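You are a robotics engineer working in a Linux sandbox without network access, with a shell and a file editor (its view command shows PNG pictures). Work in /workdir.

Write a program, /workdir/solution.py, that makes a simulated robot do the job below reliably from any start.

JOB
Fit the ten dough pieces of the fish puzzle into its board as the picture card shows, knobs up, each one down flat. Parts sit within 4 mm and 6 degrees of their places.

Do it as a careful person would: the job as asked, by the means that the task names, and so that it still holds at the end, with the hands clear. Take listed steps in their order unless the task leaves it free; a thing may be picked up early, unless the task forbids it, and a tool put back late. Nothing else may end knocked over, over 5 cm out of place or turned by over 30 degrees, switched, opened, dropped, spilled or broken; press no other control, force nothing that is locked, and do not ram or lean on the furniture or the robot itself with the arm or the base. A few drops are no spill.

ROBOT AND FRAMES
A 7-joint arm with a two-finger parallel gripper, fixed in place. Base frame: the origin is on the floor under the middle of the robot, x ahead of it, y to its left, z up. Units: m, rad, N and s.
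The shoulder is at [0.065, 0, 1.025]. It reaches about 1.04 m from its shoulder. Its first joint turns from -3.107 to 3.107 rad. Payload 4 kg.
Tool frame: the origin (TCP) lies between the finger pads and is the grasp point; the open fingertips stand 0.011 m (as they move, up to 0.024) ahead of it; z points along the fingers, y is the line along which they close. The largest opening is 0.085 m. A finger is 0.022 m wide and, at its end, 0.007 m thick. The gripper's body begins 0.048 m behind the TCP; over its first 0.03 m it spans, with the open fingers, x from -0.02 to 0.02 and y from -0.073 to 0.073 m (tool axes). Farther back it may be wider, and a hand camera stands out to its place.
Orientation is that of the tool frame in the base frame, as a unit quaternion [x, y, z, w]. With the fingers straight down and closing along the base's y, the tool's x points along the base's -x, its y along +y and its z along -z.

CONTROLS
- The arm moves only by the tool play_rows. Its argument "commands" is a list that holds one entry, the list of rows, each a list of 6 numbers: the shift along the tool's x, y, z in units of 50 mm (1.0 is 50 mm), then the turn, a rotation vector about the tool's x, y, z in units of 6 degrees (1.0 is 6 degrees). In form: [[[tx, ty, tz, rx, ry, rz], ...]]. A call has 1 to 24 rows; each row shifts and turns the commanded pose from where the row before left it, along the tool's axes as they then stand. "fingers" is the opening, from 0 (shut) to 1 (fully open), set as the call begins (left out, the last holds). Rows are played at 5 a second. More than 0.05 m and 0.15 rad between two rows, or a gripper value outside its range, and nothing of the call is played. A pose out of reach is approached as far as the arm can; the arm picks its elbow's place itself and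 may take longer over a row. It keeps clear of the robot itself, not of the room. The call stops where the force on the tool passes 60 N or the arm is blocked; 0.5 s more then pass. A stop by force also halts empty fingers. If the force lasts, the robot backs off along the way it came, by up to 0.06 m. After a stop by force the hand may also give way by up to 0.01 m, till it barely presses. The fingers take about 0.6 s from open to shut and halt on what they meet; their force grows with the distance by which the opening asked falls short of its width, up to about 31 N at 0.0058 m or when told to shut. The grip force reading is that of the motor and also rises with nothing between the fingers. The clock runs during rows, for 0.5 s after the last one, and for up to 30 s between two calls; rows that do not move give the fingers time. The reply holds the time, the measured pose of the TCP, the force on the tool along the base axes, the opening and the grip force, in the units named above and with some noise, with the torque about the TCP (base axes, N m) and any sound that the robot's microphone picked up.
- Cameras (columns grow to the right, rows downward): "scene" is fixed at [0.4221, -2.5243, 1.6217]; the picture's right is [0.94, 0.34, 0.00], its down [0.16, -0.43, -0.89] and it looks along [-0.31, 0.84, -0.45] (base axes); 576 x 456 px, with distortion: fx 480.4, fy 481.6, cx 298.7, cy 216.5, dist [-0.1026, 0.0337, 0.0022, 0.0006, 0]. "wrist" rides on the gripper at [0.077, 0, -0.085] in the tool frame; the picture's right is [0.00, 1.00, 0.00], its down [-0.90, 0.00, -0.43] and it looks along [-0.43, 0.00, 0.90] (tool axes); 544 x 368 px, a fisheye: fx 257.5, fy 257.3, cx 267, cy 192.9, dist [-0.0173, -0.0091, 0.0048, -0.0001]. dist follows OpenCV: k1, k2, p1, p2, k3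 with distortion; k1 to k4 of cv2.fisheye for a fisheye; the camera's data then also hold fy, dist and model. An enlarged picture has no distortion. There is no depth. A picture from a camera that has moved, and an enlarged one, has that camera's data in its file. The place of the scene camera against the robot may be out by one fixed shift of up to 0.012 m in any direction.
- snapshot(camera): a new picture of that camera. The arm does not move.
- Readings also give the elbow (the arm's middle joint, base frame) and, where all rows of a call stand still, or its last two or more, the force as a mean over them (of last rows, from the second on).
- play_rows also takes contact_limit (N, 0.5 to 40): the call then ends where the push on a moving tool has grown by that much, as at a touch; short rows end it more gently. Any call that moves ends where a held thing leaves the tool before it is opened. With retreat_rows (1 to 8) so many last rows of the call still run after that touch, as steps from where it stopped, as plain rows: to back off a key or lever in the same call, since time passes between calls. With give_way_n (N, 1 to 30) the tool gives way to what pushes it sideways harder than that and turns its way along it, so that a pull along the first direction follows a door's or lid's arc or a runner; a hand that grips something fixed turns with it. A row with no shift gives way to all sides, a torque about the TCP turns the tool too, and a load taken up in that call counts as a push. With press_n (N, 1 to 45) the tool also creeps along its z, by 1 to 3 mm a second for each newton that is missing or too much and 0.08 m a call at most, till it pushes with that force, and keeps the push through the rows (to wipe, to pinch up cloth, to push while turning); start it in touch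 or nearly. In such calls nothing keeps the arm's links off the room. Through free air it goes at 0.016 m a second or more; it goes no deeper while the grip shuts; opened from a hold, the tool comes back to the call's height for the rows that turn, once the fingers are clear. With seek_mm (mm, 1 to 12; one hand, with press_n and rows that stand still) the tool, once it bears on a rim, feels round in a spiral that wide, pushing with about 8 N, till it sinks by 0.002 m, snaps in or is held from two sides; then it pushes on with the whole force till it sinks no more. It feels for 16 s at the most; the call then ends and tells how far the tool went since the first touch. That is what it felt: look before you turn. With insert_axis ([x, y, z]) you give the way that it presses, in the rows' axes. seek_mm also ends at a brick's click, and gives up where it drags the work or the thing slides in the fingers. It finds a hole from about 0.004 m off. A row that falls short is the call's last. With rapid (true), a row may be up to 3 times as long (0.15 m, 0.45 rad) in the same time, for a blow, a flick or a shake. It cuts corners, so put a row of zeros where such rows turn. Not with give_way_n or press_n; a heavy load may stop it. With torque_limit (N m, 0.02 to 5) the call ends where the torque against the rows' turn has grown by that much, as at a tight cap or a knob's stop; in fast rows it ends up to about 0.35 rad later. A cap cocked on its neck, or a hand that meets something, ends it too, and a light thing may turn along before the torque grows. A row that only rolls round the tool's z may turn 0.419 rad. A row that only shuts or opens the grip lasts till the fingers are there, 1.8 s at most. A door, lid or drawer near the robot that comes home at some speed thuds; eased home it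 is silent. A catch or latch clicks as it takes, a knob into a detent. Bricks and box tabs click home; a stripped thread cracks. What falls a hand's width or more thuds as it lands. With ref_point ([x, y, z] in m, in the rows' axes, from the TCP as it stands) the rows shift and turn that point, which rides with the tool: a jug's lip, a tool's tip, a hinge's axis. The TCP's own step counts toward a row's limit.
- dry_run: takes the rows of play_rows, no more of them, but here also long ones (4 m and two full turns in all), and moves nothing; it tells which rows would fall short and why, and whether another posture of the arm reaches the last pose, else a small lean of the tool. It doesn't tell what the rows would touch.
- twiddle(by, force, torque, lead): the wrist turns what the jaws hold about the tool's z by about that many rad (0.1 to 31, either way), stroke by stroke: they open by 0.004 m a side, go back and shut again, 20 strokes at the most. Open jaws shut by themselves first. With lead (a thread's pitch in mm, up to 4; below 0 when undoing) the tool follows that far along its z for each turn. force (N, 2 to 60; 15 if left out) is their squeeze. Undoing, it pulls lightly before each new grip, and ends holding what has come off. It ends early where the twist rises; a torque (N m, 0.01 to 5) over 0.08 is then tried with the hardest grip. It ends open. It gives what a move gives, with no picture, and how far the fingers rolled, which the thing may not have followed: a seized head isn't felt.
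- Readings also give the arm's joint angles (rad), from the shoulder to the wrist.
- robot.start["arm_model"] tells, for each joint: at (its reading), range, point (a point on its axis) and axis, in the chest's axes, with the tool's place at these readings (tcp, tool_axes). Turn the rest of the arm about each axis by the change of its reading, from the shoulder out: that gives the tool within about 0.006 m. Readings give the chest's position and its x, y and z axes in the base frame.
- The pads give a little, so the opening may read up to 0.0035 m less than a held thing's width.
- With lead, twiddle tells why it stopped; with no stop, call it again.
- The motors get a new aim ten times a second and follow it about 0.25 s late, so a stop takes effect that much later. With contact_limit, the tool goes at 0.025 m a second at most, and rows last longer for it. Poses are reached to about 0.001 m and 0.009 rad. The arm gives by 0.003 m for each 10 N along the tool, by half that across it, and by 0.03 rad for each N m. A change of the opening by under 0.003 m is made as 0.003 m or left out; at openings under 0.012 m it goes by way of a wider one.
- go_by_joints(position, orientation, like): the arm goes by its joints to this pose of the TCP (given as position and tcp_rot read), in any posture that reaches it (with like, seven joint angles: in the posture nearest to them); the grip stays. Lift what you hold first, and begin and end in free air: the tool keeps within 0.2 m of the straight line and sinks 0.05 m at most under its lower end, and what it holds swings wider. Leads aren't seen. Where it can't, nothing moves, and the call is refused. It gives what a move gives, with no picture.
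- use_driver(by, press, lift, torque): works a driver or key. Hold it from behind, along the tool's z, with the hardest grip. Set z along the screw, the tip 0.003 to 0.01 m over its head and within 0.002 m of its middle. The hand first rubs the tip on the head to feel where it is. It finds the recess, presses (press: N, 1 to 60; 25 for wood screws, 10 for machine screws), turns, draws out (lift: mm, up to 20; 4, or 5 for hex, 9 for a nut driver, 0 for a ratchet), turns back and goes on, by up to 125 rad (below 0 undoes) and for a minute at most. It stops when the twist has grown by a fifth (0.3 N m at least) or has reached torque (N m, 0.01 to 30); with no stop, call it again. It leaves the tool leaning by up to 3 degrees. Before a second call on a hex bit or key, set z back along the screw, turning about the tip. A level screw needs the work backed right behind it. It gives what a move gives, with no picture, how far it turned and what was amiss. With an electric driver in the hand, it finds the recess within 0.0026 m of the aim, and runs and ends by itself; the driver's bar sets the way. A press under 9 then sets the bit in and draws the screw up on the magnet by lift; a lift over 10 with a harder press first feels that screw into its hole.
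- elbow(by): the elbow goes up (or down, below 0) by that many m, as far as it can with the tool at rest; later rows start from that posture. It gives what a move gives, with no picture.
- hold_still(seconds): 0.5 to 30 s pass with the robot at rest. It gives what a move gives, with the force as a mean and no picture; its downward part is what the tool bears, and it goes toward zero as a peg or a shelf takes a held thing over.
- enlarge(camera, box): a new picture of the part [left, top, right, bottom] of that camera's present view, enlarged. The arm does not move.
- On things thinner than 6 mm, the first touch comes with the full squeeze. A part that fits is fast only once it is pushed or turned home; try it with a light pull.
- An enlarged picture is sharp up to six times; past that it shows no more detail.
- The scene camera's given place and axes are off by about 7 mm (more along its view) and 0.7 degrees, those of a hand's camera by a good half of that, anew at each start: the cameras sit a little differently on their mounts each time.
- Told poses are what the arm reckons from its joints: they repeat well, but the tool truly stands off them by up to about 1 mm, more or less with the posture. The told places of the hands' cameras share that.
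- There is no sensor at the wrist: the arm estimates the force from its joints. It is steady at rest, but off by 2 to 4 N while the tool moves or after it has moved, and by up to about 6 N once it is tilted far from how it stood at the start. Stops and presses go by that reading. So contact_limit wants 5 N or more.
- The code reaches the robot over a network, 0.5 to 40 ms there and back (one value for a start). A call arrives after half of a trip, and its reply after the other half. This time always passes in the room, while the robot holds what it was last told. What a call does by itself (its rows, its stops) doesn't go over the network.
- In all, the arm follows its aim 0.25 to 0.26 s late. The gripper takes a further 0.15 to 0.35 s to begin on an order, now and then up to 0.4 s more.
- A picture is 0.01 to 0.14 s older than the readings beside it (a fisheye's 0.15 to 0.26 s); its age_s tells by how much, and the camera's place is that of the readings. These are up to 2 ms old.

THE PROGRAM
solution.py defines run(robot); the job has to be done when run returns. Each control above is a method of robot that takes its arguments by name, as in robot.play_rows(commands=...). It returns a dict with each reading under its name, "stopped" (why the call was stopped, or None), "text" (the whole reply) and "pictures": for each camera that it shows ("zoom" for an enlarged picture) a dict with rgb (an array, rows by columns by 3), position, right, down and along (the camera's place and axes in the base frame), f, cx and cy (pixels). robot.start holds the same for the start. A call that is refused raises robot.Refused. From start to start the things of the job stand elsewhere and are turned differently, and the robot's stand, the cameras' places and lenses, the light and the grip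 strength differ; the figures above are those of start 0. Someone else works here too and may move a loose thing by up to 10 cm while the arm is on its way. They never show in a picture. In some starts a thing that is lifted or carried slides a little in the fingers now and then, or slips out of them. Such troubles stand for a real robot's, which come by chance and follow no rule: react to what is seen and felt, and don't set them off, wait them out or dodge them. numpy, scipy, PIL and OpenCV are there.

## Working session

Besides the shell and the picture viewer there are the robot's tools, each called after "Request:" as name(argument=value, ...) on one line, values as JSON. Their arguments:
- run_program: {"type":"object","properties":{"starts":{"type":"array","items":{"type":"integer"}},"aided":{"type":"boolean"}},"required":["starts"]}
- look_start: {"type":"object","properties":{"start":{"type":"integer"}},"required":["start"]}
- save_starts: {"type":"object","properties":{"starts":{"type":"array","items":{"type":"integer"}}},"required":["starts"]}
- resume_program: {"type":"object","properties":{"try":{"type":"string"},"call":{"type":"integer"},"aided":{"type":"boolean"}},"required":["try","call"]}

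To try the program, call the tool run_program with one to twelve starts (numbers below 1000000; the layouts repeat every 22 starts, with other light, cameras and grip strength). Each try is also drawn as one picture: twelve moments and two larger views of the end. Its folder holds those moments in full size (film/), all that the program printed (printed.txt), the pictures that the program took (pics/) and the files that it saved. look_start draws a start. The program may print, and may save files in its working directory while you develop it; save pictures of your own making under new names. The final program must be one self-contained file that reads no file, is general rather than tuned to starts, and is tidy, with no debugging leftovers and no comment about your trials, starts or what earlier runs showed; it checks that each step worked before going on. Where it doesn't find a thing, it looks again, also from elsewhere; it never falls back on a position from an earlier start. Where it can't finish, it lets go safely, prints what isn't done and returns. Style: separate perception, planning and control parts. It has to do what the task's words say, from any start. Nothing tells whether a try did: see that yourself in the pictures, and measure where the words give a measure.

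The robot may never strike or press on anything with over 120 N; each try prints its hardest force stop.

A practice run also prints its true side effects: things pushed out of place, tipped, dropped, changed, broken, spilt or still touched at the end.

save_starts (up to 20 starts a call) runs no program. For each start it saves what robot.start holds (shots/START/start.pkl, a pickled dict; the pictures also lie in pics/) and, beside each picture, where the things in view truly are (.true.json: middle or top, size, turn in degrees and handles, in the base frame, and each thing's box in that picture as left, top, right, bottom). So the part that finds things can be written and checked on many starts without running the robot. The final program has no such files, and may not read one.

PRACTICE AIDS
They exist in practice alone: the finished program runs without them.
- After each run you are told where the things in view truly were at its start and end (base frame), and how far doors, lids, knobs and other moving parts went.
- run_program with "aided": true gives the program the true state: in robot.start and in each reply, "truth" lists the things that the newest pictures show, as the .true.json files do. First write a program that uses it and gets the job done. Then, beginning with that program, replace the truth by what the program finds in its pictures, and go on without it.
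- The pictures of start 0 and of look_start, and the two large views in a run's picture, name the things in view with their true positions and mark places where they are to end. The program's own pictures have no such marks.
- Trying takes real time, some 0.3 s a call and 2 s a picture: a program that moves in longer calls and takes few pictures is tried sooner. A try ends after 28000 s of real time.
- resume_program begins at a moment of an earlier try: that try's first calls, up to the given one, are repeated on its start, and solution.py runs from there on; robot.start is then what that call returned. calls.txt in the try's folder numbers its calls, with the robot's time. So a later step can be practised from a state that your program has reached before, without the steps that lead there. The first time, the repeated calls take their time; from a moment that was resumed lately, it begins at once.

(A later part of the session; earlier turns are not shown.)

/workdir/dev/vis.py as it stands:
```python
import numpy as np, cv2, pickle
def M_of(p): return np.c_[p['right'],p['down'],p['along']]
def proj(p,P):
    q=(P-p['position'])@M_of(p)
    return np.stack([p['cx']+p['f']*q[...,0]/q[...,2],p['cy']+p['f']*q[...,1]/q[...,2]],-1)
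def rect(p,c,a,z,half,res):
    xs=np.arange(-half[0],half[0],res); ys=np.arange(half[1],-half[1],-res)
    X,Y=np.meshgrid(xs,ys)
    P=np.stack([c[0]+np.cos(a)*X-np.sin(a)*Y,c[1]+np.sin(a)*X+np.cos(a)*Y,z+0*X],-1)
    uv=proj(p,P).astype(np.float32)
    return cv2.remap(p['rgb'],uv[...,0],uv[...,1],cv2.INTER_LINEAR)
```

```bash
cd /workdir; cat dev/ba_board.py; cat dev/ba_piece.py; cat dev/layout.py
```

```text
import sys; sys.path.insert(0,'dev')
from vis import *
from scipy.optimize import least_squares
from scipy.spatial.transform import Rotation as Rot
from scipy.ndimage import map_coordinates, gaussian_filter1d
np.set_printoptions(precision=2,suppress=True,linewidth=170)
L=pickle.load(open('runs/004_start0/log.pkl','rb'))
B=[l for l in L if l['tag'].startswith('board')]
V0=np.array([(-128.5,2),(-110,33),(-75,54.5),(-24.5,64.5),(-0.5,99),(46,85.5),(34.5,54.5),(71.5,28),(124,64.5),(110,3),(118.5,-59),(71.5,-15.5),(35,-41),(25,-83),(0,-85),(-24,-53.5),(-74,-44),(-110,-23.5)])-[-2.5,4.5]
V0=V0[::-1]/1000  # ccw
N=len(V0)
poses={}
for l in B: l['k']=poses.setdefault(tuple(l['position']),len(poses))
K=len(poses)
def unpack(x):
    return dict(t=x[0:3],r=x[3:6],f=x[6],b=x[7:10],depth=x[10],V=x[11:11+2*N].reshape(-1,2),dv=x[11+2*N:].reshape(K,6))
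x=np.r_[np.zeros(7),0.47,0.436,np.radians(-43),0.009,V0.ravel(),np.zeros(6*K)]
def cam(l,u):
    p=dict(l['pic']); M=M_of(p); d=u['dv'][l['k']]
    C=p['position']+M@u['t']+d[:3]; M=Rot.from_rotvec(d[3:]).as_matrix()@M@Rot.from_rotvec(u['r']).as_matrix()
    p.update(position=C,right=M[:,0],down=M[:,1],along=M[:,2],f=p['f']*(1+u['f'])); return p
def segs(u):
    V=u['V']; O=np.array([[-.15,-.115],[.15,-.115],[.15,.115],[-.15,.115]])
    A=np.r_[np.c_[V,np.full(N,.747)],np.c_[V,np.full(N,.747-u['depth'])],np.c_[O,np.full(4,.747)]]
    Bb=np.r_[np.roll(A[:N],-1,0),np.roll(A[N:2*N],-1,0),np.roll(A[2*N:],-1,0)]
    R=Rot.from_euler('z',u['b'][2]).as_matrix(); t=np.r_[u['b'][:2],0]
    return A@R.T+t,Bb@R.T+t
def measure(u,w):
    out=[]
    A,Bb=segs(u)
    for l in B:
        p=cam(l,u); im=l['pic']['rgb'].astype(float); obs=[]
        for j in range(len(A)):
            d=Bb[j]-A[j]; ln=np.linalg.norm(d); n=np.array([d[1],-d[0],0])/ln
            s=np.arange(0.005 if j<2*N else 0.02,ln-(0.005 if j<2*N else 0.02),0.003)/ln
            P=A[j]+s[:,None]*d
            v=(p['position']-P)@n/(p['position'][2]-.747)
            if j<N: ok=(v>0.03)|(v<-0.3 if w<8 else v<-9)
            elif j<2*N: ok=(v<-0.3)&(w<8)
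            else: ok=v<-0.03
            uv=proj(p,P); t=proj(p,P+d*1e-3)-uv; t/=np.linalg.norm(t,axis=1)[:,None]; nn=np.c_[-t[:,1],t[:,0]]
            ok&=(uv.min(1)>w+3)&(uv.max(1)<541-w)
            for i in np.where(ok)[0]:
                o=np.arange(-w,w+.01,.25); g=uv[i]+o[:,None,None]*nn[i]+np.arange(-3,4)[None,:,None]*t[i]
                pr=np.stack([map_coordinates(im[...,c],[g[...,1],g[...,0]],order=1).mean(1) for c in range(3)],1)
                if pr.max(1).min()<45 and j>=2*N: continue
                gr=np.linalg.norm(gaussian_filter1d(pr,3,axis=0,order=1,mode='nearest'),axis=1)*4
                k=gr.argmax()
                if 2<k<len(o)-3 and gr[k]>3:
                    dk=0.5*(gr[k-1]-gr[k+1])/(gr[k-1]-2*gr[k]+gr[k+1])
                    obs.append((j,*(uv[i]+(o[k]+dk*.25)*nn[i])))
        out.append(np.array(obs).reshape(-1,3))
    return out
def res(x,obs,prior=True,sv=1):
    u=unpack(x); A,Bb=segs(u); r=[]
    for l,o in zip(B,obs):
        p=cam(l,u); a=proj(p,A); b=proj(p,Bb); t=b-a; t/=np.linalg.norm(t,axis=1)[:,None]; j=o[:,0].astype(int)
        r.append((o[:,1]-a[j,0])*-t[j,1]+(o[:,2]-a[j,1])*t[j,0])
    if not prior: return r
    return np.concatenate(r+[u['dv'][:,:3].ravel()/0.0003*sv,u['dv'][:,3:].ravel()/0.001*sv,[u['f']/0.001,(u['depth']-0.01)/0.001,(u['b'][2]+np.radians(43))/0.002],(u['V']-V0).ravel()/(0.00001 if sv>1 else 0.002)])
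def rho(z):
    n=sum(len(o) for o in obs); c=0.25
    t=1+z/c; o=np.array([2*c*(np.sqrt(t)-1),t**-.5,-.5/c*t**-1.5]); o[0,n:]=z[n:]*4; o[1,n:]=4; o[2,n:]=0; return o
for w,sv in ((30,5),(20,5),(12,5),(7,1),(5,1),(4,1),(3,1),(3,1)):
    obs=measure(unpack(x),w)
    s=least_squares(res,x,args=(obs,True,sv),loss=rho,x_scale=1e-3,max_nfev=25); x=s.x; u=unpack(x)
    r=np.concatenate(res(x,obs,False)); print(w,len(r),np.median(abs(r)),u['t']*1e3,np.degrees(u['r']),u['f'],u['b'][:2]*1e3,np.degrees(u['b'][2]),u['depth']*1e3)
print(u['V']*1e3); print(u['dv']*1e3)
J=np.concatenate([o[:,0] for o in obs])
print([round(float(np.median(r[J==j])),2) if (J==j).any() else None for j in range(2*N+4)])
pickle.dump(u,open('dev/board.pkl','wb'))
l=B[10];p=cam(l,u);A,Bb=segs(u); im=cv2.resize(l['pic']['rgb'],None,fx=2,fy=2)
for a,b in zip(proj(p,A),proj(p,Bb)): cv2.line(im,tuple(np.int32((a*2+.5)*16)),tuple(np.int32((b*2+.5)*16)),(0,0,255),1,cv2.LINE_AA,4)
cv2.imwrite('pics/m.png',im[...,::-1])
import sys; sys.path.insert(0,'dev')
from vis import *
from scipy.optimize import least_squares
from scipy.spatial.transform import Rotation as Rot
from scipy.ndimage import map_coordinates, gaussian_filter1d
np.set_printoptions(precision=2,suppress=True,linewidth=170)
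L=pickle.load(open('runs/004_start0/log.pkl','rb'))+pickle.load(open('runs/005_start0/log.pkl','rb'))
for l in L:
    if l['tag']=='side': l['tag']='piece1'
U=pickle.load(open('dev/board.pkl','rb'))
nd=dict(N=(-125,-2),h1=(-107.5,27.5),h2=(-71,49.5),m1=(-61,0),h3=(-71,-47.5),h4=(-107.5,-26.5),t1=(-20.5,59.5),c1=(-12.5,7.5),b1=(-21,-57),t2=(36,49.5),c2=(27,-4),b2=(36.5,-45),t3=(74,22),b3=(74,-20),c3=(74,1),tm=(112,-2),tt=(125,57),tb=(119,-62),f1=(3,93),f2=(47.5,79.5),g1=(3,-89),g2=(26,-87))
PC=['N h4 h3 m1 h2 h1','m1 c1 t1 h2','h3 b1 c1 m1','c1 c2 t2 t1','b1 b2 c2 c1','b2 b3 t3 t2 c2','c3 tm tt t3','b3 tb tm c3','t1 t2 f2 f1','b1 g1 g2 b2']
import json
TR=[t for t in json.load(open('shots/0/pics/000_scene.true.json'))['things'] if t['name']=='puzzle piece']
def cam(l,d):
    p=dict(l['pic']); M=M_of(p)
    C=p['position']+M@U['t']+d[:3]; M=M@Rot.from_rotvec(U['r']).as_matrix()
    p.update(position=C,right=M[:,0],down=M[:,1],along=M[:,2]); return p
def centroid(V):
    W=np.roll(V,-1,0); c=V[:,0]*W[:,1]-V[:,1]*W[:,0]; return ((V+W)*c[:,None]).sum(0)/3/c.sum()
out={}; ims=[]
for i in range(10):
    B=[l for l in L if l['tag']==f'piece{i}']; K=len(B)
    V0=np.array([nd[k] for k in PC[i].split()])/1000; N=len(V0); c0=(V0.min(0)+V0.max(0))/2; V0=V0-c0
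    def unpack(x): return dict(b=x[:3],h=x[3],ins=x[4],V=x[5:5+2*N].reshape(-1,2),dv=x[5+2*N:].reshape(K,3))
    def segs(u):
        V=u['V']; W=np.roll(V,-1,0); d=W-V; n=np.c_[d[:,1],-d[:,0]]/np.linalg.norm(d,axis=1)[:,None]
        A=np.r_[np.c_[V,np.full(N,.73+u['h'])],np.c_[V,np.full(N,.73+u['ins'])]]; Bb=np.r_[np.roll(A[:N],-1,0),np.roll(A[N:],-1,0)]
        R=Rot.from_euler('z',u['b'][2]).as_matrix(); t=np.r_[u['b'][:2],0]
        return A@R.T+t,Bb@R.T+t
    def measure(u,w):
        o_=[];A,Bb=segs(u)
        for k,l in enumerate(B):
            p=cam(l,u['dv'][k]); im=l['pic']['rgb'].astype(float); obs=[]
            bg=np.median(im[::8,::8].reshape(-1,3),0); bg/=np.linalg.norm(bg)
            m=np.zeros((544,544),np.uint8); cv2.fillPoly(m,[np.int32(proj(p,A[:N]))],1); fg=np.median(im[m>0],0)
            wv=fg-(fg@bg)*bg; wv/=np.linalg.norm(wv); S=im@wv
            for j in range(2*N):
                d=Bb[j]-A[j]; ln=np.linalg.norm(d); n=np.array([d[1],-d[0],0])/ln
                s=np.arange(0.005,ln-0.005,0.002)/ln; P=A[j]+s[:,None]*d
                v=(p['position']-P)@n/(p['position'][2]-.74)
                ok=(v<-0.02) if j<N else (v>0.02)
                uv=proj(p,P); t=proj(p,P+d*1e-3)-uv; t/=np.linalg.norm(t,axis=1)[:,None]; nn=np.c_[-t[:,1],t[:,0]]
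                ok&=(uv.min(1)>w+3)&(uv.max(1)<541-w)
                for q in np.where(ok)[0]:
                    o=np.arange(-w,w+.01,.25); g=uv[q]+o[:,None,None]*nn[q]+np.arange(-3,4)[None,:,None]*t[q]
                    pr=map_coordinates(S,[g[...,1],g[...,0]],order=1).mean(1)
                    gr=-gaussian_filter1d(pr,3,order=1,mode='nearest')*4
                    kk=gr.argmax()
                    if 2<kk<len(o)-3 and gr[kk]>2:
                        dk=0.5*(gr[kk-1]-gr[kk+1])/(gr[kk-1]-2*gr[kk]+gr[kk+1])
                        obs.append((j,*(uv[q]+(o[kk]+dk*.25)*nn[q])))
            o_.append(np.array(obs).reshape(-1,3))
        return o_
    def res(x,obs,sv,prior=True):
        u=unpack(x); A,Bb=segs(u); r=[]
        for k,(l,o) in enumerate(zip(B,obs)):
            p=cam(l,u['dv'][k]); a=proj(p,A); b=proj(p,Bb); t=b-a; t/=np.linalg.norm(t,axis=1)[:,None]; j=o[:,0].astype(int)
            r.append((o[:,1]-a[j,0])*-t[j,1]+(o[:,2]-a[j,1])*t[j,0])
        r=np.concatenate(r)
        if not prior: return r
        return np.concatenate([np.sign(r)*np.sqrt(0.5*np.log1p(r**2/0.25)) if sv>1e-4 else np.sign(r)*np.sqrt(np.sqrt(1+r**2)-1),u['dv'].ravel()/0.0002,(u['V']-V0).ravel()/sv,[(u['h']-0.014)/min(sv,.002),u['ins']/min(sv,.002)]])
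    x=np.r_[TR[i]['centre'][:2],np.radians(TR[i]['yaw']),0.014,0,V0.ravel(),np.zeros(3*K)]
    for w,sv in ((30,1e-5),(20,1e-5),(12,3e-3),(7,3e-3),(4,3e-3)):
        obs=measure(unpack(x),w); x=least_squares(res,x,args=(obs,sv),x_scale=1e-3,max_nfev=30).x
    u=unpack(x); r=res(x,obs,sv,False)
    print(i,K,len(r),'med',np.median(abs(r)).round(2),'h',u['h']*1e3,'bot',u['ins']*1e3,'dyaw',np.degrees(u['b'][2])-TR[i]['yaw'],'size',np.ptp(u['V'],axis=0)*1e3,TR[i]['size'],'dv',abs(u['dv']).max(0)*1e3)
    print(((u['V']+c0)*1e3).tolist().__repr__()[:0],np.round((u['V']+c0)*1e3,2).tolist())
    u['Vb']=u['V']+c0; u['c0']=c0; u['cams']=[cam(l,u['dv'][k]) for k,l in enumerate(B)]; out[i]=u
    k=K-1; p=u['cams'][k]; A,Bb=segs(u); im=B[k]['pic']['rgb'].copy()
    for a,b in zip(proj(p,A),proj(p,Bb)): cv2.line(im,tuple(np.int32(a*16)),tuple(np.int32(b*16)),(255,255,255),1,cv2.LINE_AA,4)
    cc=centroid(u['V']); R=Rot.from_euler('z',u['b'][2]).as_matrix(); a=np.linspace(0,2*np.pi,40)
    for z in (0.7535,0.7625):
        cv2.polylines(im,[np.int32(16*proj(p,np.c_[cc[0]+.0065*np.cos(a),cc[1]+.0065*np.sin(a),z+0*a]@R.T+np.r_[u['b'][:2],0]))],True,(0,255,255),1,cv2.LINE_AA,4)
    ims.append(im[72:472,72:472])
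pickle.dump(out,open('dev/pieces.pkl','wb'))
cv2.imwrite('pics/m.png',np.vstack([np.hstack((ims+ims)[r*4:r*4+4]) for r in range(3)])[...,::-1])
import numpy as np,pickle
from scipy.optimize import least_squares
np.set_printoptions(precision=2,suppress=True,linewidth=170)
nd=dict(N=(-125,-2),h1=(-107.5,27.5),h2=(-71,49.5),m1=(-61,0),h3=(-71,-47.5),h4=(-107.5,-26.5),t1=(-20.5,59.5),c1=(-12.5,7.5),b1=(-21,-57),t2=(36,49.5),c2=(27,-4),b2=(36.5,-45),t3=(74,22),b3=(74,-20),c3=(74,1),tm=(112,-2),tt=(125,57),tb=(119,-62),f1=(3,93),f2=(47.5,79.5),g1=(3,-89),g2=(26,-87))
PC=['N h4 h3 m1 h2 h1','m1 c1 t1 h2','h3 b1 c1 m1','c1 c2 t2 t1','b1 b2 c2 c1','b2 b3 t3 t2 c2','c3 tm tt t3','b3 tb tm c3','t1 t2 f2 f1','b1 g1 g2 b2']
OUT='h4 h3 b1 g1 g2 b2 b3 tb tm tt t3 t2 f2 f1 t1 h2 h1 N'
keys=list(nd); ix=lambda s:[keys.index(k) for k in s.split()]
P=pickle.load(open('dev/pieces.pkl','rb')); V=pickle.load(open('dev/board.pkl','rb'))['V']*1000
def edge_res(Nn,M,off):
    r=[]
    for j in range(len(Nn)):
        a,b=Nn[j],Nn[(j+1)%len(Nn)]; d=(b-a)/np.linalg.norm(b-a); n=np.array([d[1],-d[0]])
        for s in (.2,.8): r.append((M[j]*(1-s)+s*M[(j+1)%len(M)]-a)@n-off)
    return r
def res(x):
    n=x[:44].reshape(-1,2); r=edge_res(n[ix(OUT)],V,x[44])
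    for i in range(10):
        t=x[46+3*i:49+3*i]; c=P[i]['c0']*1e3; R=np.array([[np.cos(t[2]),-np.sin(t[2])],[np.sin(t[2]),np.cos(t[2])]])
        r+=edge_res(n[ix(PC[i])],P[i]['V']*1e3@R.T+c+t[:2],-x[45])
    return np.r_[r,(n[keys.index('c3')]-(n[keys.index('t3')]+n[keys.index('b3')])/2)[0]*10,(x[:44]-x0[:44])*0.03]
x0=np.r_[np.array(list(nd.values())).ravel(),1,0.5,np.zeros(30)]
s=least_squares(res,x0); x=s.x
print('rms',np.sqrt(np.mean(s.fun**2)),'out',x[44],'in',x[45],'sd',np.sqrt(np.diag(np.linalg.inv(s.jac.T@s.jac)))[44:46]*0.12)
print({k:tuple(np.round(v,2).tolist()) for k,v in zip(keys,x[:44].reshape(-1,2))})
print(np.degrees(x[48::3])); print(s.fun[:36]); print(s.fun[36:-45])
```

View /workdir/start0/pics/000_scene.png

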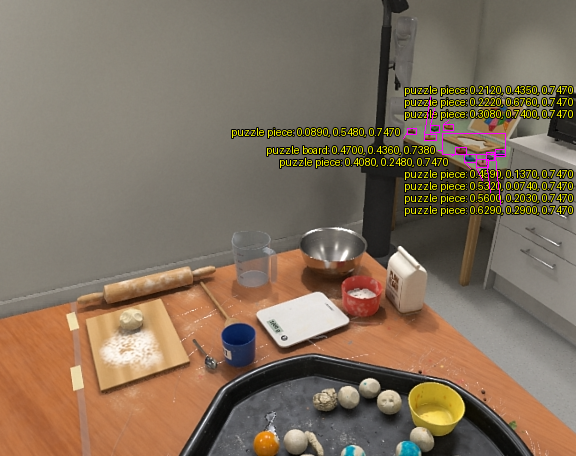

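View /workdir/start0/pics/000_wrist.png

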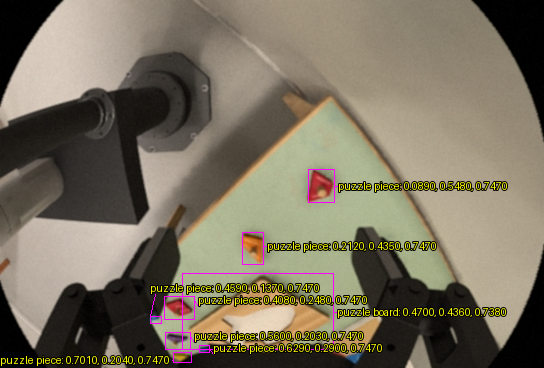

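```bash
cd /workdir; cat > dev/show.py <<'E'
import pickle,sys,cv2,numpy as np
L=pickle.load(open('runs/006_start2/log.pkl','rb'))
for l in L: print(l['tag'],l['position'],l['tcp_rot'],l['q'],{k:v for k,v in l['pic'].items() if k!='rgb'})
ims=[l['pic']['rgb'] for l in L[:4]]
cv2.imwrite('pics/m.png',np.vstack([np.hstack(ims[:2]),np.hstack(ims[2:4])])[...,::-1])
E
python dev/show.py; cat dev/e3.py; python - <<'E'
import json,pickle
print(json.load(open('/workdir/shots/0/pics/000_scene.true.json'))['things'][:40])
s=pickle.load(open('/workdir/shots/0/start.pkl','rb'))
print({k:v for k,v in s.items() if k not in('pictures',)})
E
```

```text
ov [0.4453, 0.3243, 1.1201] [0.928, 0.342, 0.14, -0.052] [0.972, 0.239, 0.372, 1.4, -0.117, 1.222, 0.106] {'position': array([0.4824, 0.3559, 1.2237]), 'right': array([ 0.6494, -0.7604, -0.0009]), 'down': array([-0.752 , -0.6425,  0.1474]), 'along': array([-0.1127, -0.095 , -0.989 ]), 'f': 257.5, 'cx': 267.0, 'cy': 192.9, 'fy': 257.3, 'dist': array([-0.0173, -0.0091,  0.0048, -0.0001]), 'model': 'fisheye', 'age_s': 0.236}
ov [0.4449, 0.3249, 1.12] [0.938, 0.347, -0.001, 0.0] [0.913, 0.48, 0.41, 1.016, -0.187, 1.681, 0.143] {'position': array([0.5036, 0.3749, 1.2044]), 'right': array([ 0.6498, -0.7601, -0.0017]), 'down': array([-0.685 , -0.5865,  0.4322]), 'along': array([-0.3295, -0.2797, -0.9018]), 'f': 257.5, 'cx': 267.0, 'cy': 192.9, 'fy': 257.3, 'dist': array([-0.0173, -0.0091,  0.0048, -0.0001]), 'model': 'fisheye', 'age_s': 0.241}
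ov [0.3694, 0.2603, 1.1503] [-0.149, 0.989, 0.0, 0.0] [0.62, 0.222, -0.103, 1.274, 0.023, 1.648, 2.724] {'position': array([0.2964, 0.2374, 1.2348]), 'right': array([-0.2953,  0.9554, -0.    ]), 'down': array([0.8629, 0.2668, 0.4293]), 'along': array([ 0.4101,  0.1267, -0.9031]), 'f': 257.5, 'cx': 267.0, 'cy': 192.9, 'fy': 257.3, 'dist': array([-0.0173, -0.0091,  0.0048, -0.0001]), 'model': 'fisheye', 'age_s': 0.235}
ov [0.3693, 0.2589, 1.1509] [0.386, 0.923, 0.003, 0.001] [0.703, 0.211, 0.014, 1.283, -0.003, 1.644, 1.66] {'position': array([0.3154, 0.3133, 1.2353]), 'right': array([0.7121, 0.7021, 0.0035]), 'down': array([ 0.6331, -0.6442,  0.4292]), 'along': array([ 0.3037, -0.3034, -0.9032]), 'f': 257.5, 'cx': 267.0, 'cy': 192.9, 'fy': 257.3, 'dist': array([-0.0173, -0.0091,  0.0048, -0.0001]), 'model': 'fisheye', 'age_s': 0.246}
def run(robot):
    D=Dev(robot)
    things=robot.start['truth']
    ps=[t for t in things if t['name']=='puzzle piece']
    b=[t for t in things if t['name']=='puzzle board'][0]
    c=np.array(b['centre']); c[2]=0.747; a=np.radians(b['yaw'])
    P=np.array(ps[1]['centre']); P[2]=0.747
    y=az(P)-np.pi
    D.go(P+0.2*UP,y)
    for tilt,h,off in ((-0.75,0.10,0.14),):
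        D.above(P,y,h,off,tilt)
        D.zoom_at(P,0.04,'side'); 
    D.go(P+0.2*UP,y)
    for i in (1,2,4,6,7,8,9,0,5):
        P=np.array(ps[i]['centre']); P[2]=0.742
        for dy in ((-90,-210,-330) if i in (1,4,7,9,5) else (-330,-210,-90)):
            if np.hypot(P[0]-.065,P[1])>0.6 and dy==-210: continue
            D.above(P,az(P)+np.radians(dy),0.16,0.10)
            D.zoom_at(P,0.056,f'piece{i}')
    P=np.array(ps[3]['centre']); P[2]=0.742
    for dy,off in ((-40,0.16),(-320,0.16)):
        D.above(P,az(P)+np.radians(dy),0.2,off)
        D.zoom_at(P,0.056,f'piece3')
    P=np.array(ps[1]['centre']); P[2]=0.747
    y=az(P)-np.pi
    D.go(P+0.1*UP,y,fingers=0.4)
    D.snap('pre')
    D.go(P+0.04*UP,y)
    D.zoom([160,150,380,360],'pre')
    D.go(P+0.04*UP,y,fingers=0.15,still=5);print(D.r['text'])
    D.zoom([160,150,380,360],'pre')
    D.go(P+0.04*UP,y,fingers=0.,still=5);print(D.r['text'])
    D.zoom([160,150,380,360],'pre')
    D.save()
[{'name': 'puzzle board', 'centre': [0.47, 0.436, 0.738], 'size': [0.3, 0.23, 0.017], 'yaw': -43.0, 'tilt': 0, 'foot_top_z': [0.73, 0.747], 'box': [442, 133, 505, 154]}, {'name': 'puzzle piece', 'centre': [0.701, 0.204, 0.747], 'size': [0.062, 0.093, 0.034], 'yaw': -49.0, 'tilt': 0, 'foot_top_z': [0.73, 0.764]}, {'name': 'puzzle piece', 'centre': [0.408, 0.248, 0.747], 'size': [0.056, 0.058, 0.034], 'yaw': -160.0, 'tilt': 0, 'foot_top_z': [0.73, 0.764], 'box': [455, 147, 466, 154]}, {'name': 'puzzle piece', 'centre': [0.459, 0.137, 0.747], 'size': [0.056, 0.064, 0.034], 'yaw': 34.0, 'tilt': 0, 'foot_top_z': [0.73, 0.764], 'box': [464, 154, 476, 162]}, {'name': 'puzzle piece', 'centre': [0.308, 0.74, 0.747], 'size': [0.056, 0.062, 0.034], 'yaw': 21.0, 'tilt': 0, 'foot_top_z': [0.73, 0.764], 'box': [443, 124, 453, 130]}, {'name':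 'puzzle piece', 'centre': [0.532, 0.074, 0.747], 'size': [0.056, 0.064, 0.034], 'yaw': -75.0, 'tilt': 0, 'foot_top_z': [0.73, 0.764], 'box': [476, 159, 488, 167]}, {'name': 'puzzle piece', 'centre': [0.222, 0.676, 0.747], 'size': [0.047, 0.09, 0.034], 'yaw': 166.0, 'tilt': 0, 'foot_top_z': [0.73, 0.764], 'box': [430, 125, 439, 132]}, {'name': 'puzzle piece', 'centre': [0.56, 0.203, 0.747], 'size': [0.05, 0.055, 0.034], 'yaw': 51.0, 'tilt': 0, 'foot_top_z': [0.73, 0.764], 'box': [486, 152, 494, 160]}, {'name': 'puzzle piece', 'centre': [0.212, 0.435, 0.747], 'size': [0.044, 0.06, 0.034], 'yaw': 80.0, 'tilt': 0, 'foot_top_z': [0.73, 0.764], 'box': [424, 134, 436, 140]}, {'name': 'puzzle piece', 'centre': [0.629, 0.29, 0.747], 'size': [0.066, 0.042, 0.034], 'yaw': -131.0, 'tilt': 0, 'foot_top_z': [0.73, 0.764], 'box': [495, 149, 505, 156]}, {'name': 'puzzle piece', 'centre': [0.089, 0.548, 0.747], 'size': [0.054, 0.042, 0.034], 'yaw': 162.0, 'tilt': 0, 'foot_top_z': [0.73, 0.764], 'box': [407, 128, 416, 134]}]
{'stopped': None, 'text': 't: 0.0\nposition: [-0.0137, 0.4595, 1.0309]\ntcp_rot: [-0.001, 1.0, 0.0, 0.0]\nforce: [0.0, 0.0, 0.0]\ntorque: [0.0, 0.0, 0.0]\ngrip_width: 0.0851\ngrip_force: 0.0\njoint angles: [1.656, 0.394, -0.105, 1.415, 0.04, 1.335, 1.381]\nelbow: [0.0521, 0.1611, 1.4139]\nchest position: [-0.0001, -0.0001, 1.0247]\nchest axes: [[1.0, 0.0004, 0.0], [-0.0004, 1.0, 0.0], [0.0, 0.0, 1.0]]', 't': 0.0, 'position': [-0.0137, 0.4595, 1.0309], 'tcp_rot': [-0.001, 1.0, 0.0, 0.0], 'force': [0.0, 0.0, 0.0], 'torque': [0.0, 0.0, 0.0], 'grip_width': 0.0851, 'grip_force': 0.0, 'joint angles': [1.656, 0.394, -0.105, 1.415, 0.04, 1.335, 1.381], 'elbow': [0.0521, 0.1611, 1.4139], 'chest position': [-0.0001, -0.0001, 1.0247], 'chest axes': [[1.0, 0.0004, 0.0], [-0.0004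, 1.0, 0.0], [0.0, 0.0, 1.0]], 'arm_model': {'at': [1.65684, 0.39375, -0.10437, 1.41494, 0.04049, 1.33448, 1.38003], 'range': [[-3.05433, 3.05433], [-2.19911, 2.19911], [-3.05433, 3.05433], [0.03491, 2.53073], [-3.05433, 3.05433], [-2.04204, 2.04204], [-3.05433, 3.05433]], 'point': [[0.06, 0.0, -0.1284], [0.0654, 0.0005, 0.0], [0.0648, 0.0814, 0.1943], [0.0516, 0.1607, 0.3888], [0.0066, 0.3584, 0.3404], [-0.0132, 0.4595, 0.3157], [-0.0135, 0.4596, 0.1482]], 'axis': [[0.0, 0.0, 1.0], [-0.9963, -0.0859, 0.0], [0.0329, -0.3822, -0.9235], [-0.9826, -0.1813, 0.04], [0.1856, -0.9545, 0.2335], [-0.9816, -0.1907, 0.0007], [0.0008, -0.0004, 1.0]], 'slides': [False, False, False, False, False, False, False], 'tcp': [-0.0136, 0.4596, 0.0062], 'tool_axes': [[-1.0, -0.0012, 0.0008], [-0.0012, 1.0, 0.0004], [-0.0008, 0.0004, -1.0]]}}
```

View /workdir/pics/m.png

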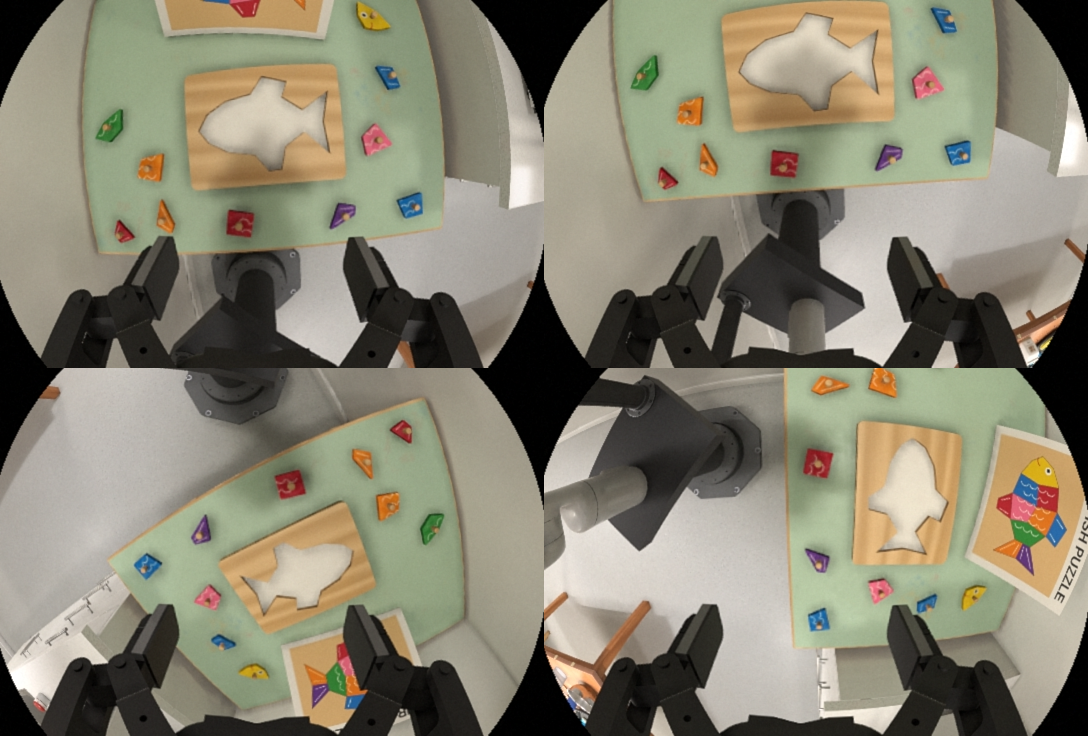

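```bash
cd /workdir; cat dev/room.py | head -60; python - <<'E'
import json,pickle,numpy as np,cv2,glob
np.set_printoptions(precision=3,suppress=True,linewidth=170)
for s in range(20):
    T=json.load(open(f'shots/{s}/pics/000_scene.true.json'))['things']
    st=pickle.load(open(f'shots/{s}/start.pkl','rb'))
    b=[t for t in T if t['name']=='puzzle board'][0]
    ps=[t for t in T if t['name']=='puzzle piece']
    o=[(t['name'],t['centre'],t['yaw']) for t in T if 'puzzle' not in t['name']]
    r=[np.hypot(t['centre'][0]-.065,t['centre'][1]) for t in ps]
    print(s,st['position'],st['joint angles'][6],st['chest position'],b['centre'],b['yaw'],len(ps),np.round(sorted(r),2),o)
E
```

```text
import sys; sys.path.insert(0,'dev')
from vis import *
np.set_printoptions(precision=3,suppress=True,linewidth=170)
L=pickle.load(open('runs/006_start2/log.pkl','rb'))
def ray(k,u,v):
    p=L[k]['pic']; u=u/1.4-544*(k%2); v=v/1.4-368*(k//2)
    K=np.array([[p['f'],0,p['cx']],[0,p['fy'],p['cy']],[0,0,1]])
    xy=cv2.fisheye.undistortPoints(np.array([[[u,v]]],float),K,p['dist'])[0,0]
    d=M_of(p)@np.r_[xy,1]; return p['position'],d/np.linalg.norm(d)
def pl(k,u,v,z):
    c,d=ray(k,u,v); return c+d*(z-c[2])/d[2]
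def tri(o):
    A=np.zeros((3,3));b=np.zeros(3)
    for x in o:
        c,d=ray(*x); P=np.eye(3)-np.outer(d,d); A+=P; b+=P@c
    return np.linalg.solve(A,b)
a=pl(2,594,558,.73); b=pl(2,152,783,.73); c=pl(2,652,866,.73); d=pl(2,336,992,.73)
ex=(b-a)/np.linalg.norm(b-a); ey=np.cross([0,0,1],ex); T=lambda p:np.array([(p-a)@ex,(p-a)@ey,p[2]])
print(a,np.degrees(np.arctan2(ex[1],ex[0])),T(b),T(c),T(d),T(pl(0,138,353,.73)),T(pl(0,620,318,.73)))
print('shoulder',T(np.array([.065,0,1.025])),'board',T(np.array([.529,.396,.73])))
print('counter corner',T(tri([(0,712,292),(1,1481,246),(3,1160,1008)])))
print('counter edge',T(pl(0,712,200,.9)),T(pl(0,690,80,.9)))
print('cabinet foot',T(pl(0,625,245,0)),T(pl(3,1395,886,0)))
print('wall foot',T(pl(0,262,360,0)),T(pl(0,272,440,0)),T(pl(2,445,520,0)),T(pl(2,482,585,0)))
print('card',T(pl(3,1397,596,.73)),T(pl(3,1351,780,.73)),T(pl(3,1482,861,.987)))
print('corner wall',T(pl(2,655,872,.73)),T(pl(2,712,930,.987)))
0 [-0.0137, 0.4595, 1.0309] 1.381 [-0.0001, -0.0001, 1.0247] [0.47, 0.436, 0.738] -43.0 10 [0.42 0.42 0.46 0.47 0.54 0.55 0.63 0.67 0.69 0.78] []
1 [0.2334, 0.3961, 1.0526] 1.977 [-0.0001, 0.0002, 1.0247] [0.439, 0.486, 0.738] -40.0 10 [0.38 0.41 0.42 0.43 0.49 0.56 0.57 0.57 0.69 0.87] []
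2 [0.3181, 0.3942, 0.9958] 2.114 [0.0001, -0.0002, 1.0248] [0.529, 0.396, 0.738] -45.0 10 [0.42 0.46 0.47 0.5  0.55 0.58 0.63 0.71 0.77 0.9 ] []
3 [0.0796, 0.3676, 1.0729] 1.628 [0.0, 0.0001, 1.0249] [0.448, 0.428, 0.738] -43.0 10 [0.38 0.44 0.44 0.49 0.54 0.55 0.63 0.65 0.75 0.78] []
4 [0.1881, 0.4194, 1.0423] 1.874 [0.0, 0.0001, 1.0247] [0.527, 0.379, 0.738] -49.0 10 [0.39 0.41 0.47 0.47 0.53 0.6  0.61 0.61 0.71 0.74] []
5 [0.289, 0.3305, 1.0278] 2.187 [0.0001, -0.0001, 1.0248] [0.409, 0.431, 0.738] -39.0 10 [0.36 0.36 0.41 0.43 0.49 0.51 0.57 0.57 0.69 0.69] []
6 [0.3614, 0.2844, 1.0031] 2.36 [0.0, 0.0, 1.0248] [0.491, 0.424, 0.738] -43.0 10 [0.32 0.41 0.42 0.43 0.46 0.51 0.59 0.61 0.66 0.73] []
7 [0.2486, 0.4298, 0.9926] 1.988 [-0.0002, -0.0002, 1.0249] [0.517, 0.386, 0.738] -45.0 9 [0.4  0.42 0.49 0.5  0.59 0.61 0.7  0.75 0.76] []
8 [0.019, 0.3761, 0.9919] 1.452 [-0.0001, -0.0, 1.0246] [0.504, 0.394, 0.738] -48.0 10 [0.39 0.39 0.41 0.44 0.53 0.6  0.62 0.67 0.77 0.79] []
9 [0.1167, 0.4192, 1.0666] 1.7 [0.0001, -0.0001, 1.0248] [0.407, 0.435, 0.738] -41.0 10 [0.36 0.39 0.42 0.45 0.45 0.51 0.52 0.63 0.67 0.76] []
10 [0.3308, 0.2934, 1.0197] 2.286 [-0.0, -0.0001, 1.0247] [0.558, 0.403, 0.738] -46.0 10 [0.39 0.45 0.5  0.55 0.59 0.59 0.68 0.7  0.74 0.84] []
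11 [0.5023, 0.2079, 0.9717] 2.447 [-0.0, -0.0001, 1.0248] [0.561, 0.472, 0.738] -40.0 10 [0.47 0.49 0.5  0.53 0.56 0.57 0.59 0.65 0.75 0.83] []
12 [0.4046, 0.16, 1.0275] 2.484 [-0.0001, 0.0001, 1.0248] [0.627, 0.392, 0.738] -44.0 10 [0.46 0.52 0.54 0.6  0.6  0.61 0.72 0.73 0.78 0.84] []
13 [0.4772, 0.2605, 1.0303] 2.428 [0.0, -0.0001, 1.0249] [0.589, 0.47, 0.738] -43.0 10 [0.49 0.51 0.51 0.6  0.62 0.69 0.7  0.72 0.83 0.83] []
14 [0.4241, 0.2039, 0.9791] 2.443 [-0.0001, -0.0001, 1.0248] [0.426, 0.437, 0.738] -44.0 10 [0.37 0.37 0.38 0.44 0.5  0.5  0.61 0.63 0.66 0.72] [('picture card', [0.647, 0.556, 0.858], -43.0)]
15 [0.3256, 0.2827, 0.9951] 2.293 [0.0, 0.0001, 1.0248] [0.547, 0.476, 0.738] -48.0 10 [0.47 0.47 0.48 0.55 0.57 0.59 0.67 0.67 0.7  0.76] []
16 [0.1954, 0.4166, 1.044] 1.894 [0.0, -0.0, 1.0247] [0.477, 0.336, 0.738] -45.0 10 [0.29 0.34 0.35 0.39 0.43 0.48 0.5  0.53 0.61 0.74] []
17 [0.3295, 0.3204, 1.0474] 2.262 [0.0, 0.0002, 1.0249] [0.476, 0.441, 0.738] -40.0 10 [0.36 0.42 0.45 0.45 0.48 0.54 0.56 0.68 0.78 0.78] []
18 [0.4013, 0.1362, 1.0734] 2.524 [0.0001, 0.0001, 1.025] [0.519, 0.375, 0.738] -44.0 10 [0.38 0.42 0.45 0.47 0.5  0.55 0.58 0.67 0.73 0.74] []
19 [0.1763, 0.4246, 1.0733] 1.85 [0.0001, -0.0, 1.0248] [0.552, 0.39, 0.738] -44.0 10 [0.39 0.4  0.42 0.43 0.53 0.54 0.59 0.63 0.72 0.74] []
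```

Request:
save_starts(starts=[20,21])

```text
shots/20: start.pkl, pics/000_scene.true.json, pics/000_wrist.true.json
shots/21: start.pkl, pics/000_scene.true.json, pics/000_wrist.true.json
```

```bash
cd /workdir; python - <<'E'
import json,pickle,numpy as np,cv2,glob
np.set_printoptions(precision=3,suppress=True,linewidth=170)
ims=[]
for s in range(22):
    T=json.load(open(f'shots/{s}/pics/000_scene.true.json'))['things']+json.load(open(f'shots/{s}/pics/000_wrist.true.json'))['things']
    st=pickle.load(open(f'shots/{s}/start.pkl','rb'))
    im=np.full((300,300,3),255,np.uint8)
    a=np.radians(-45); R=np.array([[np.cos(a),np.sin(a)],[-np.sin(a),np.cos(a)]])
    def px(p): q=R@(np.array(p[:2])-[.065,0]); return (int(150+q[0]*270),int(295-q[1]*270))
    for rr in (0.73,0.85): cv2.circle(im,(150,295),int(rr*270),(200,200,200),1)
    for t in T:
        c=np.array(t['centre'][:2]); y=np.radians(t['yaw']); Q=np.array([[np.cos(y),-np.sin(y)],[np.sin(y),np.cos(y)]])
        if t['name'] not in('puzzle board','puzzle piece','picture card'): continue
        P=[px(c+Q@(np.array(t['size'][:2])/2*k)) for k in ((1,1),(-1,1),(-1,-1),(1,-1))]
        cv2.polylines(im,[np.int32(P)],True,{'puzzle board':(0,120,200),'puzzle piece':(0,0,255),'picture card':(255,0,0)}[t['name']],1)
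    cv2.circle(im,px(st['position']),3,(0,0,0),-1)
    cv2.putText(im,str(s),(5,20),0,.7,(0,0,0),2); ims.append(im)
ims+=[ims[0]*0]*2
cv2.imwrite('pics/m.png',np.vstack([np.hstack(ims[r*6:r*6+6]) for r in range(4)]))
ims=[cv2.resize(pickle.load(open(f'shots/{s}/start.pkl','rb'))['pictures']['wrist']['rgb'],None,fx=.6,fy=.6) for s in range(22)]
ims+=[ims[0]*0]*2
cv2.imwrite('pics/m2.png',np.vstack([np.hstack(ims[r*4:r*4+4]) for r in range(6)])[...,::-1])
E
```

```text
(no output)
```

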